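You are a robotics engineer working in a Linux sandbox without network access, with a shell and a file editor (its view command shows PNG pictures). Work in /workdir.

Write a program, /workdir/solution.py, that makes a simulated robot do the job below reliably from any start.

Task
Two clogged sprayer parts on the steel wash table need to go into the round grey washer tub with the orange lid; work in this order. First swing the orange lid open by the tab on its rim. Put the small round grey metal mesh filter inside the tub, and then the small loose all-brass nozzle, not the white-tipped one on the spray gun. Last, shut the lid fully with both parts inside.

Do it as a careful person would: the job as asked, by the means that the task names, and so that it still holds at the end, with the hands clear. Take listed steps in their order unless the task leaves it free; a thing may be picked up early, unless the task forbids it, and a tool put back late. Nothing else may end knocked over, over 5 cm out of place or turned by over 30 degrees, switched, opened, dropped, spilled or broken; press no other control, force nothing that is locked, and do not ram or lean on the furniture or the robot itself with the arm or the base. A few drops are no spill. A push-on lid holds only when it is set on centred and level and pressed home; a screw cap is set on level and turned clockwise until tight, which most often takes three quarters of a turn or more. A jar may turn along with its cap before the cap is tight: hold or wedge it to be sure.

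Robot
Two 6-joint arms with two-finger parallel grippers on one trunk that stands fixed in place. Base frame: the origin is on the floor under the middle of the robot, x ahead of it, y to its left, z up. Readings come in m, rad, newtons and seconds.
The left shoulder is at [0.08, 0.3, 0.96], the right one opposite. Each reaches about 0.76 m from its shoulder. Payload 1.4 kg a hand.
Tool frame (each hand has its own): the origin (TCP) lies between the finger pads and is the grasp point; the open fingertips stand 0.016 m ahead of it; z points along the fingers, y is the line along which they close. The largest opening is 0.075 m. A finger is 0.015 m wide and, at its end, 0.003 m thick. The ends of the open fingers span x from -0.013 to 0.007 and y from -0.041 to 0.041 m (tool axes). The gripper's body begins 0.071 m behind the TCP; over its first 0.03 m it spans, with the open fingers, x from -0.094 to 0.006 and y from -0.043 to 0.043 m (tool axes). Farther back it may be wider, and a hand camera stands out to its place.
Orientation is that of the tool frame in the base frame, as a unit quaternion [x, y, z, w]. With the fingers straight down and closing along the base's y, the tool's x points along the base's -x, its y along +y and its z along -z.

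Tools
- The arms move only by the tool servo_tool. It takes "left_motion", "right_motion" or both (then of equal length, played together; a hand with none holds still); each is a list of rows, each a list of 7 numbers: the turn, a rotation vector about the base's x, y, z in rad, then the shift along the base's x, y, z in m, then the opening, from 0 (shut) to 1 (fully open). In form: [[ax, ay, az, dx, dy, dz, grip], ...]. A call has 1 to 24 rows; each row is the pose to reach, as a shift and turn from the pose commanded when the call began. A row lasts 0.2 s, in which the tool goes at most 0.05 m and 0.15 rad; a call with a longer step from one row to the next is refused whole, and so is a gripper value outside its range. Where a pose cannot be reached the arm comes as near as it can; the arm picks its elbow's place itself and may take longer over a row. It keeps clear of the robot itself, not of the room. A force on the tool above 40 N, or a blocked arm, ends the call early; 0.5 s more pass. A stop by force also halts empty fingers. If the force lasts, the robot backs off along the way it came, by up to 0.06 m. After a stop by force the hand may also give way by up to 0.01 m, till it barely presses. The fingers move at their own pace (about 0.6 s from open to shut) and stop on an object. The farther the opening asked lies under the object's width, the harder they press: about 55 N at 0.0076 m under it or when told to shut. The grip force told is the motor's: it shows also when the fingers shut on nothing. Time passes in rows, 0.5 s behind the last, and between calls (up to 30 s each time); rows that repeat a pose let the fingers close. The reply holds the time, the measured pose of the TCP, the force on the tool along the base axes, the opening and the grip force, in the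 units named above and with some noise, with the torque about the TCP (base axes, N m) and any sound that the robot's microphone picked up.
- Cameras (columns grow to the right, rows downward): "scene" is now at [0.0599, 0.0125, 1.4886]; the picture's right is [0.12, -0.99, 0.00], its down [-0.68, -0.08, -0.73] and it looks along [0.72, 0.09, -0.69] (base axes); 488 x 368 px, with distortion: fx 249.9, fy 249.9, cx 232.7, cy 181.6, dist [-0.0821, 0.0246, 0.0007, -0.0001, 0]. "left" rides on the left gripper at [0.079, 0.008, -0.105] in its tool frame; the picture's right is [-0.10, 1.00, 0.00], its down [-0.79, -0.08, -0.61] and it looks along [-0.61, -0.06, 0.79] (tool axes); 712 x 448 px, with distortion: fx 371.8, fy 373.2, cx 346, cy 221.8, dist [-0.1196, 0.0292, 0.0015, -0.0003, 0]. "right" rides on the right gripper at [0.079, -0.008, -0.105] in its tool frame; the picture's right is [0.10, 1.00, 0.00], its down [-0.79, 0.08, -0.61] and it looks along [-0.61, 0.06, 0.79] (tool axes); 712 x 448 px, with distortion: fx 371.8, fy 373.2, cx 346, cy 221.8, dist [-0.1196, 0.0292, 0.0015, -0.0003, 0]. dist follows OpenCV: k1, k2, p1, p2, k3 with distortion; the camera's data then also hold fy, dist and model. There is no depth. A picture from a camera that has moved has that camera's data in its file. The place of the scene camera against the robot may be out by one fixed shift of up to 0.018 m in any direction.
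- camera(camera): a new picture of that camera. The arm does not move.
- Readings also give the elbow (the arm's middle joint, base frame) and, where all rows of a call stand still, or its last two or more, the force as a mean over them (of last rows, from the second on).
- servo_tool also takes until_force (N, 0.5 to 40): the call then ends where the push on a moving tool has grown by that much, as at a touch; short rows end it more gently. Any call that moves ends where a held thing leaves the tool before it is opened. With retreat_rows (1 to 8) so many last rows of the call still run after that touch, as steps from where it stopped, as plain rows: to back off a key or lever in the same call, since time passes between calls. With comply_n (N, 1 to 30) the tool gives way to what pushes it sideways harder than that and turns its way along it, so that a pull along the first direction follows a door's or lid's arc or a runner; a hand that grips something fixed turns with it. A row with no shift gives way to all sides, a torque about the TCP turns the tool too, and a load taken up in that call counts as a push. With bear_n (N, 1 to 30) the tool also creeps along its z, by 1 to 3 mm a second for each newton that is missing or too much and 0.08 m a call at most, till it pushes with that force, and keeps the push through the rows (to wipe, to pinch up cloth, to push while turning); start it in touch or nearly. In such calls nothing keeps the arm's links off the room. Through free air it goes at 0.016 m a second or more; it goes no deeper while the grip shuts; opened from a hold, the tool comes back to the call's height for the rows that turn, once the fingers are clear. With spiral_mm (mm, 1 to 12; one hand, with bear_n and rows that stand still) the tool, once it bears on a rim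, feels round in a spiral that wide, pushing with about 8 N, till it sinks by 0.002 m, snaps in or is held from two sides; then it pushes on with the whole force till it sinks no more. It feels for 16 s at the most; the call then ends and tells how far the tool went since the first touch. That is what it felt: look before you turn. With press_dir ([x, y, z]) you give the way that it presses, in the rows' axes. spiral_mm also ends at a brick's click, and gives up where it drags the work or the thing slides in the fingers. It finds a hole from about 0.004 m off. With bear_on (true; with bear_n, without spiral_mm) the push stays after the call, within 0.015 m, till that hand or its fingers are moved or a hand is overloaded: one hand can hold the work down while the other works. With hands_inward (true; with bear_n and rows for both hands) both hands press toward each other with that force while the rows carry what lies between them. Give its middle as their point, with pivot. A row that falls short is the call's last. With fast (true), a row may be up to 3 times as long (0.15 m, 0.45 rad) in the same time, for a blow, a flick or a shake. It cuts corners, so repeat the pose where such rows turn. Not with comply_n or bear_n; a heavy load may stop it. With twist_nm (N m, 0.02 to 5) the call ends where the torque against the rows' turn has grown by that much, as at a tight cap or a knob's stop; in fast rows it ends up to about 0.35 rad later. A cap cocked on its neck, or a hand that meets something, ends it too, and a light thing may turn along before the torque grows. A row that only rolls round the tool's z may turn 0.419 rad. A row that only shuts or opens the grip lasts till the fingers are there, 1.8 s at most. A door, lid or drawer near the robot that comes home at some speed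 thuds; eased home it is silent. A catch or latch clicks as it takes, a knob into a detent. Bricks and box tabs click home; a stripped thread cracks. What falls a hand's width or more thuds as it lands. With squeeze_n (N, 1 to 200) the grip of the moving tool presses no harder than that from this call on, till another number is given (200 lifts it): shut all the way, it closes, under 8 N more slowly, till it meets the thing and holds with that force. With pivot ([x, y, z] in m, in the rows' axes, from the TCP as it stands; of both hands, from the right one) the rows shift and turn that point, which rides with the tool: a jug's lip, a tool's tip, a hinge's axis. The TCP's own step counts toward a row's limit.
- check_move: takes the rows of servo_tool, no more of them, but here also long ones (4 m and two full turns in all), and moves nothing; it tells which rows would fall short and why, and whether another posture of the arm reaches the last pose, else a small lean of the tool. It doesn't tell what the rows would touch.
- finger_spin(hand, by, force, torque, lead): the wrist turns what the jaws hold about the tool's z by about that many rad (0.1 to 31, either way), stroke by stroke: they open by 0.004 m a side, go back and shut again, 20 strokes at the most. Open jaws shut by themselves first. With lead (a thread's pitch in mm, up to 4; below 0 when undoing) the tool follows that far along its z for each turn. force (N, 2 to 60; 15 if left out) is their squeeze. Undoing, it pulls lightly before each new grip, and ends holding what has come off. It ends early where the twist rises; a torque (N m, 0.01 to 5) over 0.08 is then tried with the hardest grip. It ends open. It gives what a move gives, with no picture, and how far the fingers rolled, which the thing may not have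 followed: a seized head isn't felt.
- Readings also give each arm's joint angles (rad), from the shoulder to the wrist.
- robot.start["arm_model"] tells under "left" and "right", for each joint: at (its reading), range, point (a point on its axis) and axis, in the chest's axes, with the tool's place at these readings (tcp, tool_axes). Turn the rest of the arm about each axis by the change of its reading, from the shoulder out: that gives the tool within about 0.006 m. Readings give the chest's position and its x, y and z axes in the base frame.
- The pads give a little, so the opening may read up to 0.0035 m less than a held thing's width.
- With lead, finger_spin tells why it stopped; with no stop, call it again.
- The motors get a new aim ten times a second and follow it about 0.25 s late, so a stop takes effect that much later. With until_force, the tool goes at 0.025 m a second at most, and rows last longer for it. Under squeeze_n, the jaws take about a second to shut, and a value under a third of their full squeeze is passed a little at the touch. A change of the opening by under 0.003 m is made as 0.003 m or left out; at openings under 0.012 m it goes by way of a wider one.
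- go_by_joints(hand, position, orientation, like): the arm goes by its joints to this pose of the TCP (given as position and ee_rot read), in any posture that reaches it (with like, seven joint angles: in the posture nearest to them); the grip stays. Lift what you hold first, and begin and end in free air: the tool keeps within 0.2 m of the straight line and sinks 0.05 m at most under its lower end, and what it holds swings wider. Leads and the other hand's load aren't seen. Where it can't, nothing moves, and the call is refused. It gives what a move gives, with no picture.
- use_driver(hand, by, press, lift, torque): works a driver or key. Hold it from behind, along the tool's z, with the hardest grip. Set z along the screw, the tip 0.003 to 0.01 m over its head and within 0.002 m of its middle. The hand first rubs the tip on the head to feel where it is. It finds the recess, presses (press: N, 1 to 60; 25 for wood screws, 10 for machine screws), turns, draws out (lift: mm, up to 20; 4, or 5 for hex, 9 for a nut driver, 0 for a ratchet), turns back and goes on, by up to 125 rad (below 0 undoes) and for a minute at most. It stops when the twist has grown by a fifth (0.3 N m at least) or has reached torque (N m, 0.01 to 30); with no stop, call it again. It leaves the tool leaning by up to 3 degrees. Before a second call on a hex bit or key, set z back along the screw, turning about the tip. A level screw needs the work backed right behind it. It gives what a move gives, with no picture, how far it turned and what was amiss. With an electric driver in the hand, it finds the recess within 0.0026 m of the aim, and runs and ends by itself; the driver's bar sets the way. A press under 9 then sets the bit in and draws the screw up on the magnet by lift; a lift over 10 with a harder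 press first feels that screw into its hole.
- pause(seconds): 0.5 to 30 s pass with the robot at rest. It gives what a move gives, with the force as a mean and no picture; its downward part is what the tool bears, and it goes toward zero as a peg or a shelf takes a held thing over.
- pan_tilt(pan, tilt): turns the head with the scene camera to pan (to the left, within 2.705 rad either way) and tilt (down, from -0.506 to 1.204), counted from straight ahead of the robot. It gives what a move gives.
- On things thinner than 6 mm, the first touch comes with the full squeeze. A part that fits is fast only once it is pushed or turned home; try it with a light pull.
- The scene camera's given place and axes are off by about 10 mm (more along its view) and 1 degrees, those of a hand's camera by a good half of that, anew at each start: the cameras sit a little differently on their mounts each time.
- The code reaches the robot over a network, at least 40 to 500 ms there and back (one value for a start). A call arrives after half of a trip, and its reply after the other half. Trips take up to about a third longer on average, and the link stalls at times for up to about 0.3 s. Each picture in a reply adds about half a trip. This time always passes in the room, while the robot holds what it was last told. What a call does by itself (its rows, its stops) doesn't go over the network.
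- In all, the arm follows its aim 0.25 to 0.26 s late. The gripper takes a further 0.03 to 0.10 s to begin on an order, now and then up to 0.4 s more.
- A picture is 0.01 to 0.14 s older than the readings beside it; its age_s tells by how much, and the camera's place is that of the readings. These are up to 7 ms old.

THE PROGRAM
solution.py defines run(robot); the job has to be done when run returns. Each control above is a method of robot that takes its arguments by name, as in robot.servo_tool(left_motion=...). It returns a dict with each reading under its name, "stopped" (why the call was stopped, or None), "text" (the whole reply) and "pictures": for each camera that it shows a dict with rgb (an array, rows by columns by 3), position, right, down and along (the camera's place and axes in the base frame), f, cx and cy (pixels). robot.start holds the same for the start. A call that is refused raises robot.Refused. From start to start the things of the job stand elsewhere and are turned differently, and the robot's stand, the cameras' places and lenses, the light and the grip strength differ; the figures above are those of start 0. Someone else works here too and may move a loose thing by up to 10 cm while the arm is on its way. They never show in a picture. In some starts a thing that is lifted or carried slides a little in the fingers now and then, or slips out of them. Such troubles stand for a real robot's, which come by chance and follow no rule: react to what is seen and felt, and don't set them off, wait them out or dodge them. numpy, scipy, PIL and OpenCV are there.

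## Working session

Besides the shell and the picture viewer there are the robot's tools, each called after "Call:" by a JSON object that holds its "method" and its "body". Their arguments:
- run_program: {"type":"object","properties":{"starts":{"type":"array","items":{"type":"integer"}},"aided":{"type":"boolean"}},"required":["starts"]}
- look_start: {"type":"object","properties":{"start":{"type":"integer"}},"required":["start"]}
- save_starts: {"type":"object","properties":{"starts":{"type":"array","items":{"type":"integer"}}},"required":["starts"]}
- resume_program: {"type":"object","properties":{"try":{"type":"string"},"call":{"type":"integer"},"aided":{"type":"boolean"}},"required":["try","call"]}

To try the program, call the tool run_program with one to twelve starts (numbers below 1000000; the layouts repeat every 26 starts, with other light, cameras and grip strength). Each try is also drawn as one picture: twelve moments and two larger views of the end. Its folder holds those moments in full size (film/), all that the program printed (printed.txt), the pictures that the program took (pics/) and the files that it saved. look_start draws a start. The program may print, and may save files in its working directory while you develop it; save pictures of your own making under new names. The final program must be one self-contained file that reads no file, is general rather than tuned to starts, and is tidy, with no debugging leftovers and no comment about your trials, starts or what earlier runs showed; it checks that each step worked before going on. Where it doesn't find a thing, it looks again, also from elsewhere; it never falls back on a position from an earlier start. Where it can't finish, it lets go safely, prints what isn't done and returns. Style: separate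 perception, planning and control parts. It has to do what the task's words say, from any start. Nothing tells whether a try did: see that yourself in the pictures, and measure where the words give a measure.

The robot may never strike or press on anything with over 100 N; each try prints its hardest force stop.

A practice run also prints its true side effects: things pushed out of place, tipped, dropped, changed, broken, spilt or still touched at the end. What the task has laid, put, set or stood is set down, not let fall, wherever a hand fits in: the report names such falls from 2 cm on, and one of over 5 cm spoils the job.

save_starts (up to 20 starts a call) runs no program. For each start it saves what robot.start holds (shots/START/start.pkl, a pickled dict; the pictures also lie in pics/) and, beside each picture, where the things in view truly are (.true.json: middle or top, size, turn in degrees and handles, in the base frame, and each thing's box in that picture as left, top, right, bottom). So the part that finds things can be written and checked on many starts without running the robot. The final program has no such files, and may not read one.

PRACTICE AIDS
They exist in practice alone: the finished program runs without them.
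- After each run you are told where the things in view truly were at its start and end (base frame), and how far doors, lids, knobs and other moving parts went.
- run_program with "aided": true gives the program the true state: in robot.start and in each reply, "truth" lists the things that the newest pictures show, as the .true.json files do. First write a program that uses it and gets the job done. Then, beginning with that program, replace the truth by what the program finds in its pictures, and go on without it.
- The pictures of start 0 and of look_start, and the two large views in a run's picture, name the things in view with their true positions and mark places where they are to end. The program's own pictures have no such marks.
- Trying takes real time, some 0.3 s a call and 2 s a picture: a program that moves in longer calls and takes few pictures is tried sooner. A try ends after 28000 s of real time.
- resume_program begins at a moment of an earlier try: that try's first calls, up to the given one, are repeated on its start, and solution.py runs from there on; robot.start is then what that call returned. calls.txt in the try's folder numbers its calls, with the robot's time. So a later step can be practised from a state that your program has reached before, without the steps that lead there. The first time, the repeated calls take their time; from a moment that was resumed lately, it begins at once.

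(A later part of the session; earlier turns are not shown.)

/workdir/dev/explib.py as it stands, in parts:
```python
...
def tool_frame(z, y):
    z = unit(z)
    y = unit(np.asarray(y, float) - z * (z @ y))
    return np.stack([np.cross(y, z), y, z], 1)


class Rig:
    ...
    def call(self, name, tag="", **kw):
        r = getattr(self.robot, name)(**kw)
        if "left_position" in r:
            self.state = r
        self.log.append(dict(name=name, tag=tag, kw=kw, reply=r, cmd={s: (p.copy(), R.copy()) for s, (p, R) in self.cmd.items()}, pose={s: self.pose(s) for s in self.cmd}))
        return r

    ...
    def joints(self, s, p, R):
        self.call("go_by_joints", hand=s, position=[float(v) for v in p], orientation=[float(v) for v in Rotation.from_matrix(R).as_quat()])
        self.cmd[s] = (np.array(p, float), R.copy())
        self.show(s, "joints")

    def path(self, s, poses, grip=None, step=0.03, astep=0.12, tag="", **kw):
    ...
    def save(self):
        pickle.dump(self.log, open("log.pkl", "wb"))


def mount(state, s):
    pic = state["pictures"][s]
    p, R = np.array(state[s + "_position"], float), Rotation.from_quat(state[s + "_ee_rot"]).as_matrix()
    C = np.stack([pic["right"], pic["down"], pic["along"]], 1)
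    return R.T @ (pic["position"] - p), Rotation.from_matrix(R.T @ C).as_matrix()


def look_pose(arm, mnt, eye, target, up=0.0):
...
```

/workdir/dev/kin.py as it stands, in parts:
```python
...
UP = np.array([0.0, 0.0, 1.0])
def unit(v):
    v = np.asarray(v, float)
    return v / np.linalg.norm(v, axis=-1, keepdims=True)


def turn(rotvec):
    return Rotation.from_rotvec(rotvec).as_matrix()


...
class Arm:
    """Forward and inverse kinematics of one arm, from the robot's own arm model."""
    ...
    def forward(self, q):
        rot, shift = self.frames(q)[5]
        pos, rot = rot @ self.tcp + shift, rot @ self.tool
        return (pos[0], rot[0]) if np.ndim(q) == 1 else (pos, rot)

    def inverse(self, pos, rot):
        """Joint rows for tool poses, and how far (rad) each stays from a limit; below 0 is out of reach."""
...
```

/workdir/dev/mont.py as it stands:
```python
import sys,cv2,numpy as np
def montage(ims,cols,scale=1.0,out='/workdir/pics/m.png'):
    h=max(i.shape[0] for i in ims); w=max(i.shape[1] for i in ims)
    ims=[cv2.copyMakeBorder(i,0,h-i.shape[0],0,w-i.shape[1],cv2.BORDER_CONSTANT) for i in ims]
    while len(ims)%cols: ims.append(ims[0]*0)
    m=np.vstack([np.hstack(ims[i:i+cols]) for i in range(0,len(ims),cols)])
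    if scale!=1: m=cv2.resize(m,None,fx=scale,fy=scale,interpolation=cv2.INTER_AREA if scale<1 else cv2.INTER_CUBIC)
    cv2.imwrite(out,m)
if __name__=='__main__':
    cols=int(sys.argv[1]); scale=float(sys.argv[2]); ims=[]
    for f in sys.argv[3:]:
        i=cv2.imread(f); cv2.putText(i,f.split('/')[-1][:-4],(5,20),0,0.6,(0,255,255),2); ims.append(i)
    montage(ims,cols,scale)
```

View /workdir/pics/m1.png

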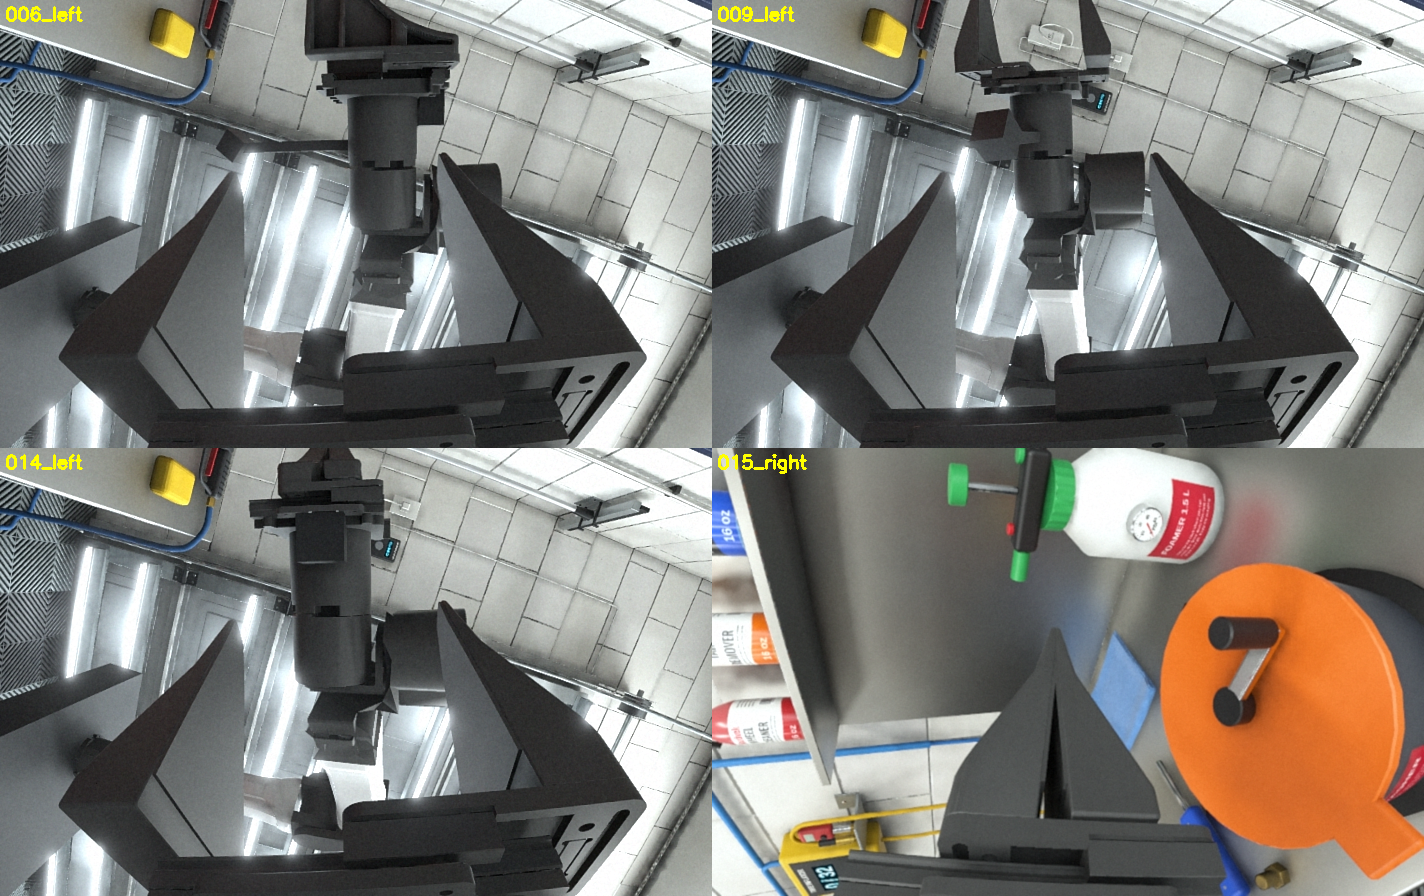

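View /workdir/pics/m.png

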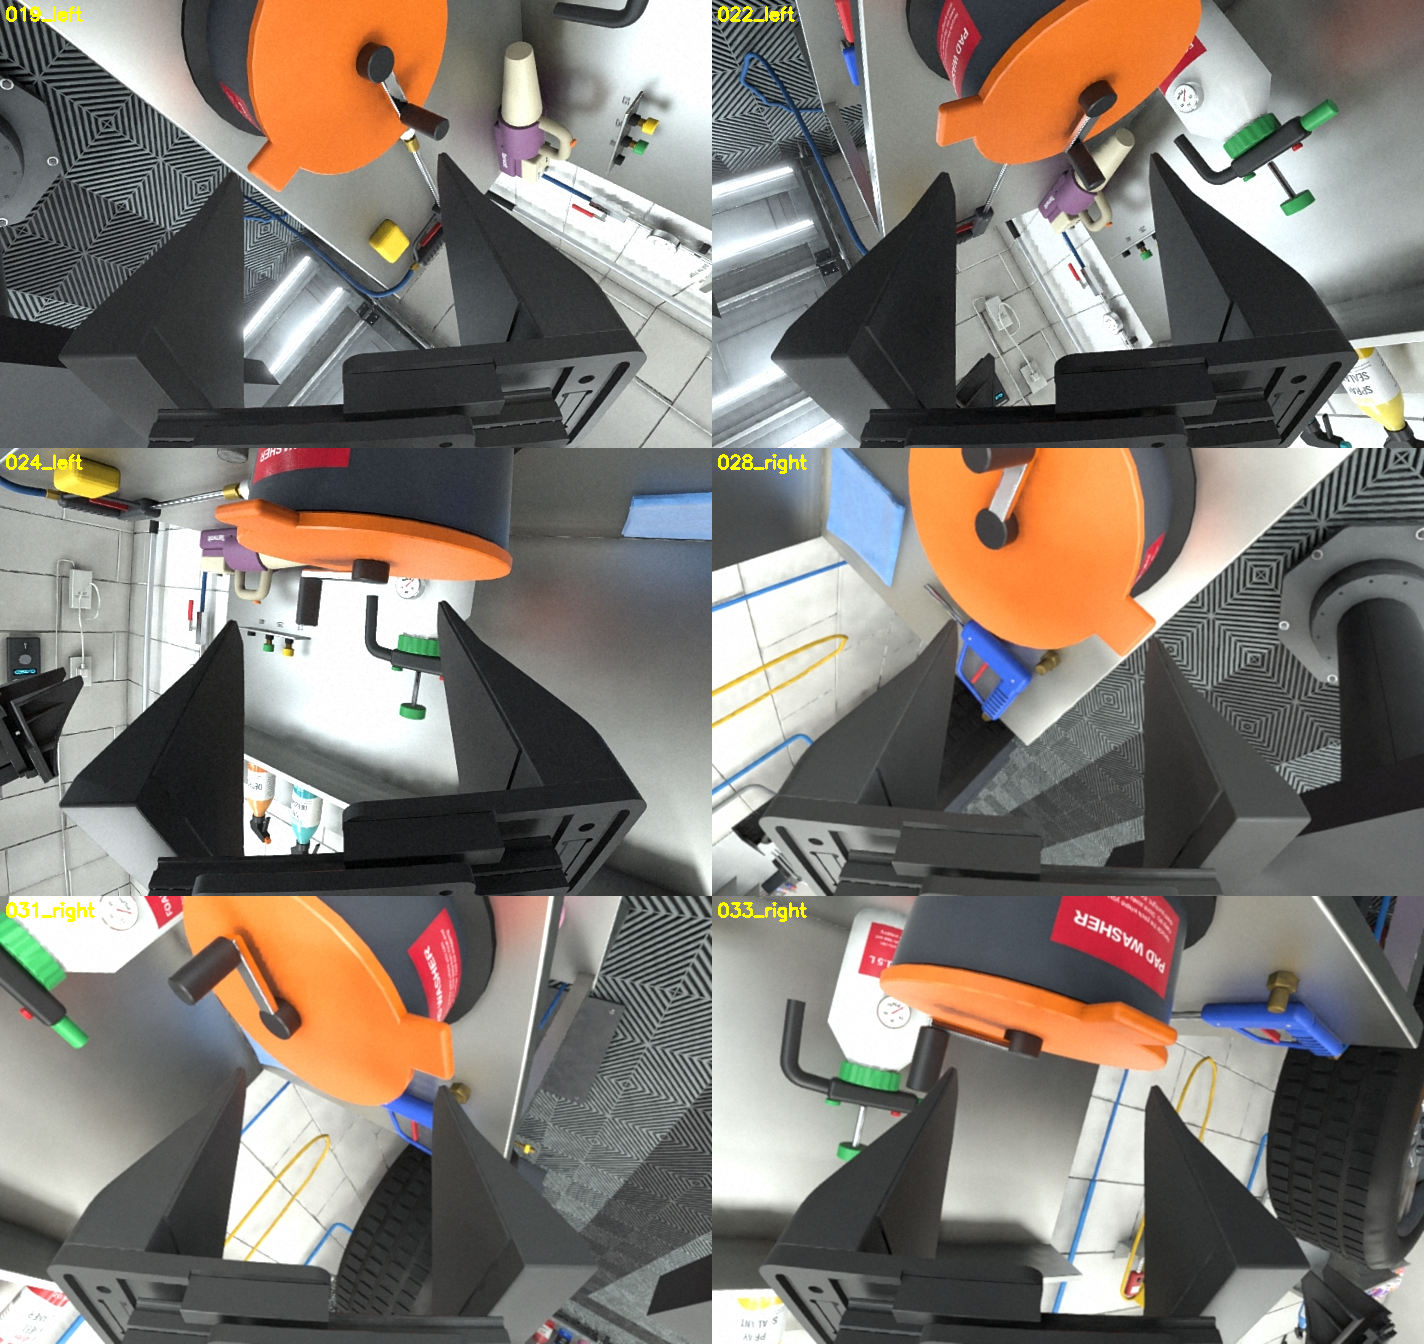

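```bash
cd /workdir/dev; cat > fit0.py <<'E'
from kin import *
import pickle
from scipy.optimize import least_squares
from scipy.ndimage import map_coordinates
from mont import montage
def project(pic,pts,R,p):
    c=(pts-p)@R; x=c[:,0]/c[:,2]; y=c[:,1]/c[:,2]; k1,k2,p1,p2,k3=pic['dist']; r=x*x+y*y; f=1+k1*r+k2*r*r
    return np.stack([pic['f']*(x*f+2*p1*x*y+p2*(r+2*x*x))+pic['cx'],pic['fy']*(y*f+p1*(r+2*y*y)+2*p2*x*y)+pic['cy']],1)
def orange(rgb):
    a=rgb.astype(np.float32); r,g,b=a[...,0],a[...,1],a[...,2]
    return (r-b)/(r+40)
def outline(Rr,w,L):
    a0=math.asin(w/Rr); t=np.linspace(a0+.05,2*np.pi-a0-.05,100)
    P=[np.stack([Rr*np.cos(t),Rr*np.sin(t)],1)]; N=[np.stack([np.cos(t),np.sin(t)],1)]
    s=np.linspace(Rr+0.003,L-0.003,10)
    for sg in(1,-1):
        P.append(np.stack([s,0*s+sg*w],1)); N.append(np.tile([0,sg],(10,1)))
    s=np.linspace(-w+.003,w-.003,14); P.append(np.stack([0*s+L,s],1)); N.append(np.tile([1,0],(14,1)))
    return np.vstack(P),np.vstack(N)
log=pickle.load(open('../runs/004_start0/log.pkl','rb'))
pics=[(e,c,p) for e in log if e['name']=='camera' for c,p in e['reply']['pictures'].items() if c!='scene'][3:]
C=np.array([0.575,-0.028,0.917]); u=unit([0.449-0.691,-0.033+0.024,0]); F=np.stack([u,np.cross(UP,u),UP],1)
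def cam(pic,x):
    R=np.stack([pic['right'],pic['down'],pic['along']],1); return turn(x[:3])@R, pic['position']+x[3:6]
def pts(dim,p):
    P,N=outline(*dim[:3]); P3=np.c_[P,0*P[:,0]]@F.T+C; N3=np.c_[N,0*N[:,0]]@F.T
    vis=np.einsum('ij,ij->i',p-P3,N3)>0
    P3=P3+np.outer(np.where(vis,-1,1)*dim[3]/2,UP)
    return P3,N3
dim=np.array([0.108,0.02,0.137,0.012]); X=np.zeros((len(pics),6))
for it,rad in enumerate([40,30,20,10,6,4,3,3]):
    obs=[]
    for i,(e,c,pic) in enumerate(pics):
        O=orange(pic['rgb']); R,p=cam(pic,X[i]); P3,N3=pts(dim,p)
        uv=project(pic,P3,R,p); t=unit(project(pic,P3+1e-4*np.cross(UP,N3),R,p)-uv); n=np.c_[t[:,1],-t[:,0]]
        n*=np.sign(np.einsum('ij,ij->i',n,project(pic,P3+1e-4*N3,R,p)-uv))[:,None]
        s=np.arange(-rad,rad+.1,.5); S=uv[:,None]+n[:,None]*s[None,:,None]
        v=map_coordinates(O,[S[...,1],S[...,0]],order=1,cval=np.nan); d=np.nan_to_num(v[:,:-4]-v[:,4:]); k=d.argmax(1); ok=d.max(1)>0.2
        obs.append((ok,uv+n*s[k+2][:,None],n))
    def res(z):
        d=z[:4] if it>2 else dim; out=[]
        for i,(e,c,pic) in enumerate(pics):
            x=z[4+6*i:10+6*i]; R,p=cam(pic,x); ok,m,n=obs[i]
            out+= [np.einsum('ij,ij->i',project(pic,pts(d,cam(pic,X[i])[1])[0],R,p)-m,n)[ok],x[:3]/0.07,x[3:]/0.01]
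        return np.concatenate(out)
    r=least_squares(res,np.r_[dim,X.ravel()],loss='cauchy',f_scale=max(1,rad/4)); dim=r.x[:4]; X=r.x[4:].reshape(-1,6); print(dim.round(4),np.median(np.abs(r.fun)))
ims=[]
for i,(e,c,pic) in enumerate(pics):
    R,p=cam(pic,X[i]); tp,tR=e['pose'][c]
    tcp=p+turn(X[i,:3])@(tp-pic['position'])
    print(c,'rot(tool axes)',np.degrees(tR.T@X[i,:3]).round(1),'base',np.degrees(X[i,:3]).round(1),'cam',(X[i,3:]*1000).round(1),'tcp',((tcp-tp)*1000).round(1))
    im=pic['rgb'][:,:,::-1].copy()
    for q in project(pic,pts(dim,p)[0],R,p): cv2.circle(im,tuple(np.round(q).astype(int)),1,(0,255,0),-1)
    ims.append(im)
montage(ims[:6],3,0.66)
E
python3 fit0.py
```

```text
[-0.8706 -1.3653 -0.3491  0.8943] 1.3744909958366023Traceback (most recent call last):
  File "/workdir/dev/fit0.py", line 34, in <module>
    O=orange(pic['rgb']); R,p=cam(pic,X[i]); P3,N3=pts(dim,p)
                                                   ~~~^^^^^^^
  File "/workdir/dev/fit0.py", line 26, in pts
    P,N=outline(*dim[:3]); P3=np.c_[P,0*P[:,0]]@F.T+C; N3=np.c_[N,0*N[:,0]]@F.T
        ~~~~~~~^^^^^^^^^^
  File "/workdir/dev/fit0.py", line 13, in outline
    a0=math.asin(w/Rr); t=np.linspace(a0+.05,2*np.pi-a0-.05,100)
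ValueError: math domain error
```

View /workdir/pics/m.png

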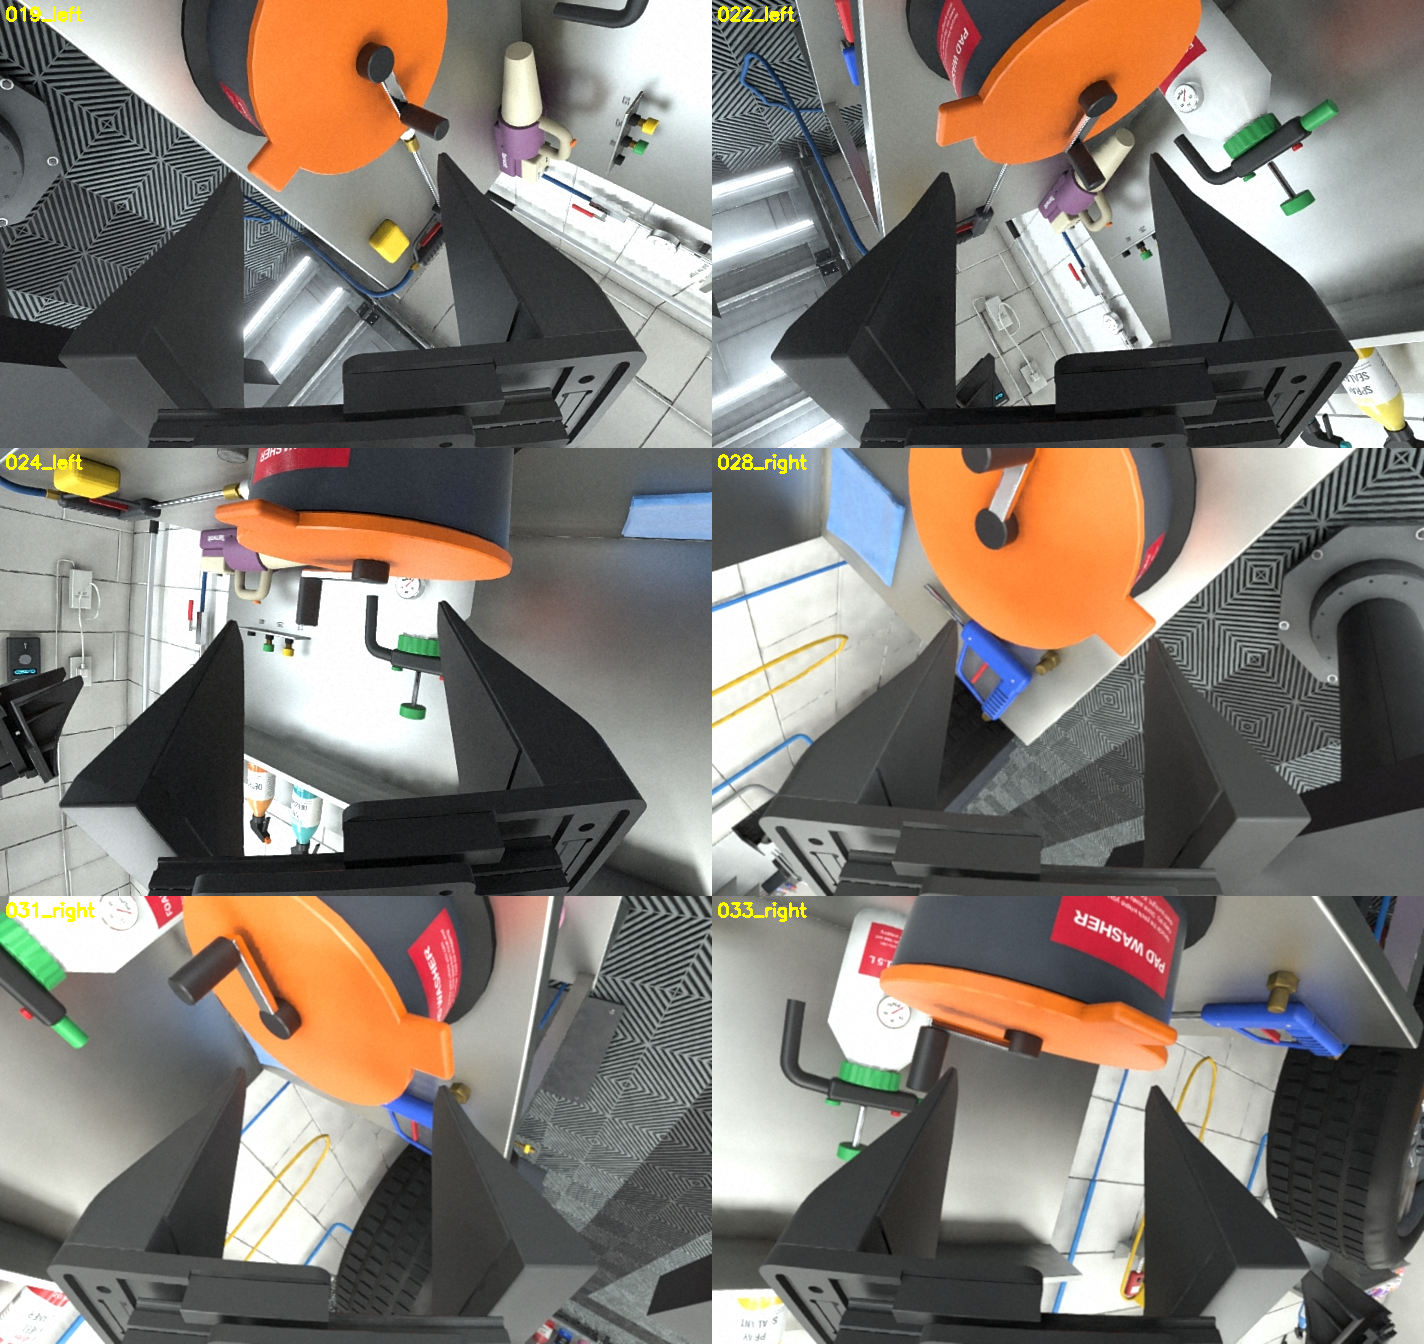

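```bash
cd /workdir/dev; sed -i 's/d=z\[:4\] if it>2 else dim; out=\[\]/d=z[:4] if it>2 else dim; out=[(z[:4]-dim)*300]/' fit0.py; python3 fit0.py
```

```text
[0.108 0.02  0.137 0.012] 1.3608969095655086
[0.108 0.02  0.137 0.012] 1.1566606122835783
[0.108 0.02  0.137 0.012] 0.9967223904774375
[0.1112 0.0199 0.1385 0.0099] 0.47532773522694854
[0.1116 0.0199 0.1392 0.0098] 0.4030671989557007
[0.1118 0.0199 0.1394 0.0097] 0.38628733657624326
[0.1118 0.0199 0.1395 0.0098] 0.4261333134456254
[0.1119 0.02   0.1396 0.0097] 0.4463290833208828
right rot(tool axes) [-1.3  0.2 -5.7] base [-5.5  1.3  1.4] cam [5.6 2.7 5.6] tcp [ 2.7  1.1 -4.2]
left rot(tool axes) [-1.9  1.2  2.9] base [ 1.3 -3.2 -1.2] cam [ -5.5 -11.9   9.4] tcp [ -3.8 -10.3   7.2]
left rot(tool axes) [-2.2  0.3  3.3] base [ 2.4 -3.1 -0.7] cam [ 0.9 -4.7 15.1] tcp [ 0.8 -4.4 13.8]
left rot(tool axes) [-1.7 -1.1  3.9] base [ 2.9 -3.3 -0.2] cam [1.7 2.5 8.1] tcp [ 0.4  1.2 10.4]
right rot(tool axes) [-1.4  0.8 -4.6] base [-3.4 -0.2  3.5] cam [4.1 5.  3.1] tcp [-1.4  0.3 -2.7]
right rot(tool axes) [  1.4  -7.3 -11.8] base [-2.5 -7.9 11.3] cam [ 41.2  41.7 -59.9] tcp [ 24.2  52.9 -55.8]
right rot(tool axes) [-0.1  2.3 -5.6] base [-5.5  0.2  2.6] cam [ 0.7 -9.   2.7] tcp [-2.4 -2.9 -4.3]
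```

```bash
cd /workdir/dev && cat >> explib.py <<'E'


def jpath(g, arm, p, R, **kw):
    s = arm.side
    q0, _ = arm.inverse(*g.cmd[s])
    q1, sl = arm.inverse(np.array(p, float), R)
    assert sl > 0, sl
    n = int(np.abs(q1 - q0).max() / 0.09) + 2
    P, Rs = arm.forward(np.linspace(q0, q1, n)[1:])
    return g.path(s, list(zip(P, Rs)), step=0.048, astep=0.145, **kw)


def truth(r, name):
    t = r.get("truth")
    t = t["things"] if isinstance(t, dict) else t
    for x in t or []:
        if x["name"] == name:
            return x
E
cat > exp2.py <<'E'

def arc(P, u, phi, pitch):
    a = np.cross(UP, u)
    p = P + 0.244 * (math.cos(phi) * u + math.sin(phi) * UP) + 0.003 * (math.cos(phi) * UP - math.sin(phi) * u)
    return p, tool_frame(-u * math.cos(pitch) - UP * math.sin(pitch), -a)


def pitch_of(phi):
    return np.radians(np.interp(np.degrees(phi), [0, 40, 95], [60, 25, -15]))


def run(robot):
    g = Rig(robot)
    A = {s: Arm(robot.start, s) for s in ("left", "right")}
    M = {s: mount(robot.start, s) for s in A}
    lid = truth(robot.start, "pad washer lid")
    P = np.array(lid["pivot"]); u = unit((np.array(lid["handles"][0]) - P) * [1, 1, 0])
    def now():
        t = truth(g.pic("scene"), "pad washer lid")
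        print("   lid", t and t["now"], t and t["pivot"], [l for l in g.state["text"].split("\n") if "sound" in l])
    try:
        for s in ("left", "right"):
            p, R = g.cmd[s]
            r = g.path(s, [(p + [0, 0, 0.05], R), (p + [0.05, 0, 0.2], turn([0, -0.9, 0]) @ R)])
        R0 = tool_frame([1, 0, -0.3], [0, 1, 0])
        g.joints("right", [0.52, -0.12, 1.12], R0)
        b = look_pose(A["left"], M["left"], np.array([0.46, 0.2, 1.15]), [0.50, -0.12, 1.15], 0.1)
        g.joints("left", b[1], b[2])
        g.pic("left")
        g.path("right", [([0.52, -0.12, 1.12], R0 @ turn([0, 0, 1.57]))])
        g.pic("left")
        jpath(g, A["left"], [0.45, 0.35, 1.1], R0)
        p, R = arc(P, u, 0, pitch_of(0))
        jpath(g, A["right"], p - 0.06 * R[:, 2], R)
        g.pic("right")
        g.path("right", [(p, R)], step=0.015)
        g.pic("right")
        g.path("right", [(p, R)], grip=0.0, squeeze_n=40)
        g.path("right", [(p, R)] * 3)
        g.pic("right")
        for d in range(0, 95, 10):
            g.path("right", [arc(P, u, f, pitch_of(f)) for f in np.radians(np.linspace(d, min(d + 10, 94), 5)[1:])], tag="arc%d" % (d + 10))
            now()
        g.pic("right")
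        p, R = g.cmd["right"]
        g.path("right", [(p, R)], grip=1.0)
        g.call("pause", seconds=2); now()
        b = look_pose(A["left"], M["left"], np.array([0.45, 0.12, 1.1]), [0.575, -0.028, 0.85], 0.2)
        jpath(g, A["right"], [0.5, -0.3, 1.15], R0)
        now()
        jpath(g, A["left"], b[1], b[2])
        g.pic("left")
        b = look_pose(A["left"], M["left"], np.array([0.40, 0.02, 1.05]), [0.575, -0.028, 0.85], 0.2)
        jpath(g, A["left"], b[1], b[2])
        g.pic("left")
        jpath(g, A["left"], [0.45, 0.35, 1.1], R0)
        jpath(g, A["right"], p - 0.06 * R[:, 2], R)
        g.path("right", [(p, R)], step=0.015)
        for d0, d1 in ((94, 75), (75, 45), (45, 15)):
            g.path("right", [g.cmd["right"]], grip=0.0)
            g.path("right", [g.cmd["right"]] * 3)
            g.path("right", [arc(P, u, f, pitch_of(f)) for f in np.radians(np.linspace(d0, d1, 10)[1:])], tag="arc%d" % d1)
            now()
            g.path("right", [g.cmd["right"]], grip=1.0)
            now()
            g.call("pause", seconds=4); now()
    finally:
        g.save()
E
cat kin.py explib.py exp2.py > ../solution.py
cat > chk.py <<'E'
exec(open('kin.py').read()+open('explib.py').read()+open('exp2.py').read())
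d=pickle.load(open('../shots/0/start.pkl','rb'))
A={s:Arm(d,s) for s in ('left','right')}
P=np.array([0.691,-0.024,0.914]);u=unit([0.449-0.691,-0.033+0.024,0])
for f in np.radians(np.arange(0,100,10)):
    q,s=A['right'].inverse(*arc(P,u,f,pitch_of(f))); print(q.round(2),s.round(2))
for e in ([0.45, 0.12, 1.1],[0.40, 0.02, 1.05]):
    b=look_pose(A['left'],mount(d,'left'),np.array(e), [0.575, -0.028, 0.85], 0.2); print(b[0],b[1])
E
python3 chk.py
```

```text
[0.66 0.52 1.44 0.74 1.87 0.56] 0.8
[0.69 0.41 1.49 0.67 1.96 0.54] 0.87
[0.71 0.34 1.51 0.59 2.05 0.49] 0.95
[0.71 0.3  1.5  0.48 2.12 0.42] 0.99
[0.7  0.29 1.49 0.32 2.16 0.32] 0.94
[0.67 0.32 1.44 0.19 2.17 0.22] 0.93
[0.64 0.39 1.37 0.03 2.16 0.12] 0.94
[ 0.6   0.49  1.28 -0.14  2.14  0.04] 0.97
[ 0.57  0.63  1.16 -0.3   2.1  -0.04] 1.01
[ 0.53  0.81  0.96 -0.43  2.05 -0.11] 0.93
0.7130256310569312 [0.48497942 0.04099201 1.00083127]
0.8109684290626418 [0.49796925 0.01558428 0.96234849]
```

Call:
{"method": "run_program", "body": {"starts": [0], "aided": true}}

```text
start 0: the program ran to its end; ended at 116 s after 73 calls; force stops 0; side effects: pad washer was pushed out of place; picture: runs/005_start0/film.png
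truly, at the start (base frame, m): pad washer lid middle [0.57, -0.028, 0.917], turned to -0.0 degrees (shut 0.0, open 95.0); foam cannon mesh filter middle [0.555, -0.209, 0.808], turned 47.0 degrees; pad washer middle [0.577, -0.028, 0.855], turned -88.0 degrees; air blow gun middle [0.6, 0.302, 0.812], turned 61.0 degrees; air blow gun trigger middle [0.562, 0.295, 0.812], turned to -0.0 degrees (shut 0.0, open 18.0); wash sponge middle [0.5, -0.48, 0.817]; forty degree nozzle middle [0.64, -0.285, 0.816], turned 90.0 degrees; pad washer crank middle [0.576, -0.065, 0.945], turned to -0.0 degrees (shut 0.0, open 360.0); spray gun trigger middle [0.584, -0.618, 0.816], turned to -0.0 degrees (shut 0.0, open 18.0); spray gun middle [0.577, -0.495, 0.816], turned 86.0 degrees
truly, at the end (base frame, m): pad washer lid middle [0.652, -0.011, 0.917], turned to -0.0 degrees (shut 0.0, open 95.0); foam cannon mesh filter middle [0.555, -0.209, 0.808], turned 47.0 degrees; pad washer middle [0.66, -0.01, 0.855], turned -86.0 degrees; clogged brass nozzle middle [0.488, 0.168, 0.817], turned -63.0 degrees; pad washer crank middle [0.659, -0.047, 0.945], turned to -1.4 degrees (shut 0.0, open 360.0); air blow gun middle [0.6, 0.302, 0.812], turned 61.0 degrees; air blow gun trigger middle [0.562, 0.295, 0.812], turned to -0.0 degrees (shut 0.0, open 18.0); forty degree nozzle middle [0.64, -0.285, 0.816], turned 90.0 degrees; foamer vent button middle [0.87, -0.055, 1.053], slid to -0.0 (shut 0.0, open 0.003); pump foamer middle [0.862, -0.1, 0.907], turned -90.0 degrees; foamer head middle [0.87, -0.104, 0.992], turned -90.0 degrees; foamer thumb trigger middle [0.87, -0.14, 1.053], slid to -0.0 (shut 0.0, open 0.003); foamer pump middle [0.87, -0.1, 1.113], slid to -0.0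 (shut 0.0, open 0.055)
truly, parts that move: pad washer lid turns from 0 (shut) to 95 (open) degrees: -0 at the start, -0 to 0.1 on the way, -0 at the end; air blow gun trigger turns from 0 (shut) to 18 (open) degrees: -0 at the start, -0 to -0 on the way, -0 at the end; pad washer crank turns from 0 (shut) to 360 (open) degrees: -0 at the start, -1.4 to 0.2 on the way, -1.4 at the end; spray gun trigger turns from 0 (shut) to 18 (open) degrees: -0 at the start, -0 to -0 on the way, -0 at the end; foamer pump slides from 0 (shut) to 55 (open) mm: -0 at the start, -0 to -0 on the way, -0 at the end; spray trigger turns from 0 (shut) to 18 (open) degrees: -0 at the start, -0 to -0 on the way, -0 at the end; spray trigger turns from 0 (shut) to 18 (open) degrees: -0 at the start, -0 to -0 on the way, -0 at the end; foamer thumb trigger slides from 0 (shut) to 3 (open) mm: -0 at the start, -0 to -0 on the way, -0 at the end
 T [-0.11, 0.11, 0.06] w 0.0751 0.1 stop None
 right t 73.1 p [ 0.6511 -0.0273  1.1436] err mm [-1.8 -1.9  1.2] deg [0.3 0.3 0.3] F [-8.9, -6.1, -1.8] T [-0.04, 0.12, 0.07] w 0.0751 0.1 stop None
 right t 74.6 p [ 0.7076 -0.0236  1.1636] err mm [-3.4 -0.3  6.4] deg [ 0.3 -0.7 -0.2] F [-14.6, -6.3, -3.5] T [0.02, -0.1, -0.06] w 0.0751 0.0 stop None
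 right t 77.7 p [ 0.709  -0.0235  1.1633] err mm [-2.  -0.2  6.1] deg [ 0.3 -0.7 -0.2] F [-6.3, -2.7, -2.0] T [-0.01, -0.01, -0.01] w 0.0 11.0 stop None
 right t 79.0 p [ 0.709  -0.0235  1.1633] err mm [-2.  -0.2  6.1] deg [ 0.3 -0.7 -0.2] F [-5.5, -3.3, -1.0] T [-0.02, -0.03, 0.0] w 0.0 10.6 stop None
arc75 right t 81.5 p [ 0.6353 -0.0269  1.1464] err mm [ 4.5 -0.7 -4.1] deg [-0.2 -0.2  0.1] F [5.8, 3.9, 1.4] T [-0.01, -0.05, 0.06] w 0.0 10.9 stop None
   lid -0.0 [0.773, -0.003, 0.914] []
 right t 83.1 p [ 0.6343 -0.0273  1.1437] err mm [ 3.5 -1.1 -6.8] deg [-0.3  0.4 -0.3] F [3.5, 2.8, 0.2] T [-0.02, -0.02, 0.0] w 0.0751 0.0 stop None
   lid -0.0 [0.773, -0.003, 0.914] []
   lid -0.0 [0.773, -0.003, 0.914] []
 right t 91.5 p [ 0.6341 -0.0272  1.1442] err mm [ 3.3 -1.  -6.3] deg [-0.3  0.3 -0.2] F [1.7, 0.3, -1.1] T [0.02, -0.03, 0.01] w 0.0 10.4 stop None
 right t 92.7 p [ 0.6342 -0.0273  1.1443] err mm [ 3.4 -1.1 -6.2] deg [-0.3  0.3 -0.3] F [2.4, 1.1, -0.6] T [0.01, -0.04, -0.01] w 0.0 10.2 stop None
arc45 right t 95.3 p [ 0.5253 -0.0326  1.0885] err mm [ 4.6 -2.3 -0.2] deg [-0.2 -0.2 -0.2] F [5.3, 4.1, 2.4] T [0.0, -0.06, 0.04] w 0.0 10.5 stop None
   lid -0.0 [0.773, -0.003, 0.914] []
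 right t 96.8 p [ 0.5246 -0.0319  1.0876] err mm [ 3.9 -1.6 -1.1] deg [-0.1 -0.  -0.2] F [4.4, 1.9, 1.0] T [0.03, -0.04, 0.04] w 0.0745 0.0 stop None
   lid -0.0 [0.773, -0.003, 0.914] []
   lid -0.0 [0.773, -0.003, 0.914] []
 right t 105.0 p [ 0.5233 -0.0327  1.0863] err mm [ 2.6 -2.4 -2.4] deg [-0.2  0.2 -0.2] F [2.1, 1.5, 1.8] T [-0.01, 0.0, 0.03] w 0.0 23.5 stop None
 right t 106.3 p [ 0.5232 -0.0327  1.0864] err mm [ 2.5 -2.4 -2.3] deg [-0.2  0.2 -0.2] F [2.6, 2.0, 1.4] T [-0.01, 0.0, -0.01] w 0.0 23.6 stop None
arc15 right t 108.9 p [ 0.457  -0.0319  0.9867] err mm [0.7 0.8 6.7] deg [ 0.3 -0.9  0.1] F [-0.1, 1.0, 1.0] T [-0.01, -0.01, 0.07] w 0.0 23.5 stop None
   lid -0.0 [0.773, -0.003, 0.914] []
 right t 110.7 p [ 0.457  -0.0325  0.9854] err mm [0.7 0.2 5.4] deg [ 0.2 -0.6 -0.1] F [-0.4, 0.1, 0.4] T [0.02, 0.03, -0.01] w 0.0748 0.0 stop None
   lid -0.0 [0.773, -0.003, 0.914] []
   lid -0.0 [0.773, -0.003, 0.914] []
```

```bash
cd /workdir/runs/005_start0; grep -v "^ *$" printed.txt | cut -c1-170 | sed -n 8,26p; ls pics/*.png | tr '\n' ' '; cd pics; python3 /workdir/dev/mont.py 2 0.9 $(ls *_left.png | sed -n 2,3p) $(ls *_right.png | sed -n 2,4p)
```

```text
 right t 20.2 p [ 0.4472 -0.0324  0.9231] err mm [0.  0.7 6.1] deg [ 0.3 -0.7 -0.4] F [0.1, 1.2, 1.5] T [-0.03, 0.03, -0.05] w 0.0751 0.1 stop None
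 right t 22.7 p [ 0.4462 -0.0305  0.9196] err mm [-1.   2.6  2.6] deg [ 0.9 -0.   0.2] F [0.0, 0.3, 0.9] T [0.1, 0.05, -0.05] w 0.0449 32.2 stop None
 right t 24.0 p [ 0.4462 -0.0305  0.9196] err mm [-1.   2.6  2.6] deg [ 0.9 -0.   0.2] F [-0.6, 0.6, 1.0] T [0.05, 0.02, -0.07] w 0.0449 32.6 stop None
arc10 right t 25.8 p [ 0.4447 -0.0291  0.9228] err mm [ -6.7   3.8 -36.5] deg [ 1.2  5.8 -0.3] F [7.5, 3.7, -9.2] T [0.64, 0.34, -0.13] w 0.0445 30.9 stop None
   lid 0.0 [0.691, -0.024, 0.914] []
arc20 right t 27.6 p [ 0.4457 -0.036   0.9333] err mm [-17.2  -3.5 -67. ] deg [-1.7 10.5 -0.4] F [12.3, 7.6, -12.8] T [0.67, 0.4, -0.13] w 0.0445 29.5 stop None
   lid 0.1 [0.691, -0.022, 0.914] []
arc30 right t 29.4 p [ 0.4588 -0.036   0.9571] err mm [-22.5  -4.2 -81.5] deg [-3.1 13.2  0.8] F [5.0, 1.9, -15.0] T [0.74, 0.22, -0.17] w 0.0445 29.9 stop None
   lid 0.1 [0.702, -0.018, 0.914] []
arc40 right t 31.6 p [ 0.4481 -0.0514  0.9313] err mm [ -58.   -20.5 -141.8] deg [-8.7 26.2  1.3] F [-1.7, -1.4, -9.1] T [0.49, -0.2, -0.44] w 0.0449 32.5 stop stopped in
clock: 31.6
left_position: [0.4513, 0.3482, 1.0988]
left_ee_rot: [0.003, 0.804, -0.002, 0.595]
left_wrist_force: [0.5, -0.8, -0.7]
left_torque: [-0.03, -0.02, 0.01]
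left_width: 0.0751
left_grip_force: 0.1
left_joint angles: [-0.197, -0.36, 0.0, 2.154, 0.079, 1.375, -0.061]
left_elbow: [-0.0119, 0.286, 1.207]
pics/000_left.png pics/000_right.png pics/000_scene.png pics/006_left.png pics/009_left.png pics/013_right.png pics/015_right.png pics/019_right.png pics/021_scene.png pics/023_scene.png pics/025_scene.png pics/027_scene.png pics/029_scene.png pics/031_scene.png pics/033_scene.png pics/035_scene.png pics/037_scene.png pics/039_scene.png pics/040_right.png pics/043_scene.png pics/045_scene.png pics/047_left.png pics/051_left.png pics/060_scene.png pics/062_scene.png pics/064_scene.png pics/069_scene.png pics/071_scene.png pics/073_scene.png pics/078_scene.png pics/080_scene.png pics/082_scene.png 
```

View /workdir/pics/m.png

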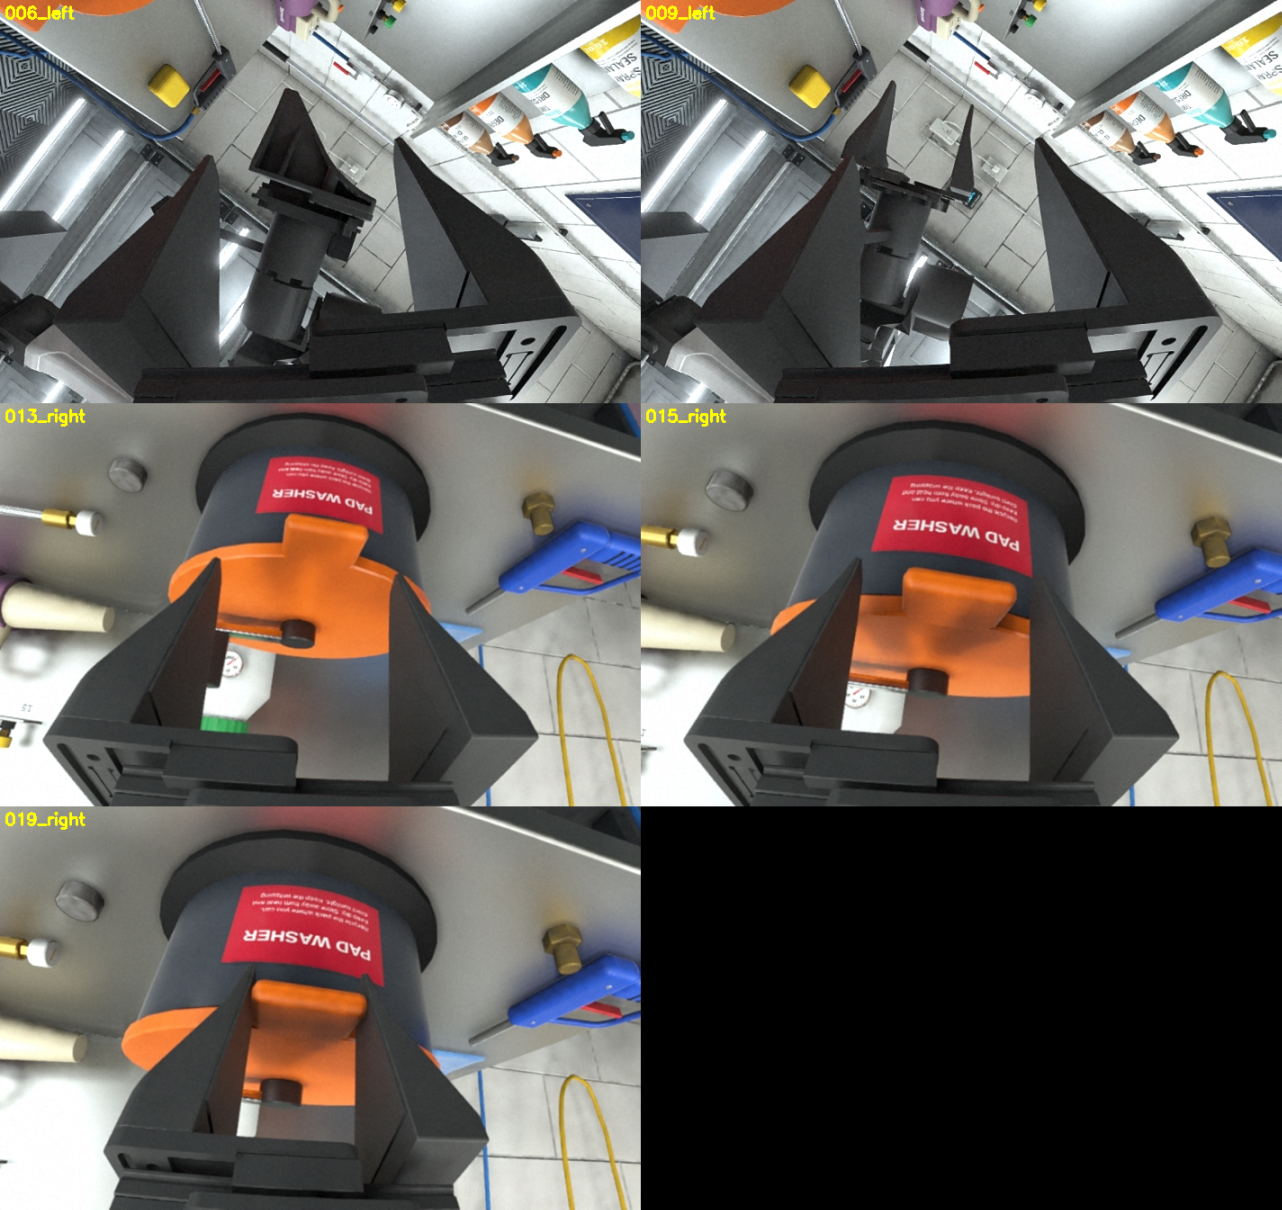

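```bash
cd /workdir/runs/005_start0; python3 - <<'E'
import pickle,cv2,sys
sys.path.insert(0,'/workdir/dev')
from mont import montage
log=pickle.load(open('log.pkl','rb'))
ims=[]
for i,e in enumerate(log):
    r=e['reply']
    if e['name']=='camera' and 'scene' in r['pictures'] and len(ims)<8:
        T={t['name']:t for t in r['truth']}
        print(i,T.get('pad washer'),T.get('pad washer lid',{}).get('handles'))
        ims.append(cv2.resize(r['pictures']['scene']['rgb'][130:290,190:350,::-1],None,fx=2,fy=2,interpolation=cv2.INTER_CUBIC))
    if r.get('stopped'): print(r['stopped']); print([l for l in r['text'].split('\n') if not l.startswith(('left','right','chest','head'))])
montage(ims,4)
E
grep "^arc" printed.txt | cut -c1-180 | sed -n 5,10p
```

```text
16 {'name': 'pad washer', 'centre': [0.577, -0.028, 0.855], 'size': [0.234, 0.239, 0.11], 'yaw': -88.0, 'tilt': 0, 'foot_top_z': [0.8, 0.91]} [[0.449, -0.034, 0.917]]
18 {'name': 'pad washer', 'centre': [0.577, -0.032, 0.859], 'size': [0.234, 0.239, 0.11], 'yaw': -85.0, 'tilt': 2, 'foot_top_z': [0.799, 0.919]} [[0.45, -0.041, 0.925]]
20 {'name': 'pad washer', 'centre': [0.583, -0.031, 0.87], 'size': [0.234, 0.239, 0.11], 'yaw': -84.0, 'tilt': 8, 'foot_top_z': [0.796, 0.944]} [[0.464, -0.04, 0.948]]
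stopped in row 4 (right hand): the arm was blocked; the commanded pose is now the measured one
['clock: 31.6', 'stops so far: 1', 'stopped in row 4 (right hand): the arm was blocked; the commanded pose is now the measured one']
22 {'name': 'pad washer', 'centre': [0.579, -0.038, 0.857], 'size': [0.234, 0.239, 0.11], 'yaw': -82.0, 'tilt': 1, 'foot_top_z': [0.799, 0.916]} [[0.453, -0.057, 0.922]]
stopped in row 9 (right hand): the arm was blocked; the commanded pose is now the measured one
['clock: 34.9', 'stops so far: 2', 'stopped in row 9 (right hand): the arm was blocked; the commanded pose is now the measured one']
24 {'name': 'pad washer', 'centre': [0.627, -0.013, 0.874], 'size': [0.234, 0.239, 0.11], 'yaw': -78.0, 'tilt': 10, 'foot_top_z': [0.797, 0.95]} [[0.513, -0.036, 0.957]]
stopped in row 8 (right hand): the arm was blocked; the commanded pose is now the measured one
['clock: 38.6', 'stops so far: 3', 'stopped in row 8 (right hand): the arm was blocked; the commanded pose is now the measured one']
26 {'name': 'pad washer', 'centre': [0.67, -0.007, 0.885], 'size': [0.234, 0.239, 0.11], 'yaw': -88.0, 'tilt': 16, 'foot_top_z': [0.787, 0.982]} [[0.561, -0.022, 0.975]]
stopped in row 1 (right hand): the held thing left the tool; the commanded pose is now the measured one
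['clock: 40.2', 'stops so far: 3', 'stopped in row 1 (right hand): the held thing left the tool; the commanded pose is now the measured one']
28 {'name': 'pad washer', 'centre': [0.66, -0.01, 0.855], 'size': [0.234, 0.239, 0.11], 'yaw': -86.0, 'tilt': 0, 'foot_top_z': [0.8, 0.91]} [[0.532, -0.019, 0.917]]
30 {'name': 'pad washer', 'centre': [0.66, -0.01, 0.855], 'size': [0.234, 0.239, 0.11], 'yaw': -86.0, 'tilt': 0, 'foot_top_z': [0.8, 0.91]} [[0.532, -0.019, 0.917]]
arc50 right t 34.9 p [ 0.5076 -0.0312  0.9784] err mm [ -29.    -1.5 -124.4] deg [-13.7  19.7   6. ] F [-2.1, 0.4, -7.2] T [-0.1, -0.39, -0.33] w 0.0452 33.2 stop stopped in row 9 
arc60 right t 38.6 p [ 0.5545 -0.0206  0.9903] err mm [ -17.2    7.8 -136.5] deg [-17.9  19.4   6. ] F [-2.5, 1.4, -3.5] T [-0.61, -0.51, -0.16] w 0.0439 31.8 stop stopped in row 8
arc70 right t 40.2 p [ 0.5792 -0.011   1.0393] err mm [ -31.2   16.  -105. ] deg [-10.   17.    3.6] F [0.4, -0.3, -0.3] T [-0.05, 0.0, 0.04] w 0.0 16.7 stop stopped in row 1 (righ
arc80 right t 42.6 p [ 0.6479 -0.0256  1.1549] err mm [-3.7 -0.1  0.1] deg [ 0.2  0.5 -0.1] F [-11.1, -5.9, -3.2] T [0.05, 0.0, -0.08] w 0.0 16.6 stop None
arc90 right t 44.4 p [ 0.6899 -0.0243  1.1619] err mm [-4.1 -0.4  3.9] deg [ 0.7  0.2 -0.2] F [-9.4, -4.9, -1.4] T [0.04, 0.07, -0.06] w 0.0 16.5 stop None
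arc100 right t 46.1 p [ 0.7071 -0.0231  1.1617] err mm [-3.9  0.2  4.5] deg [ 0.5  0.3 -0.4] F [-6.0, -3.3, 1.4] T [-0.07, 0.12, -0.05] w 0.0 16.5 stop None
```

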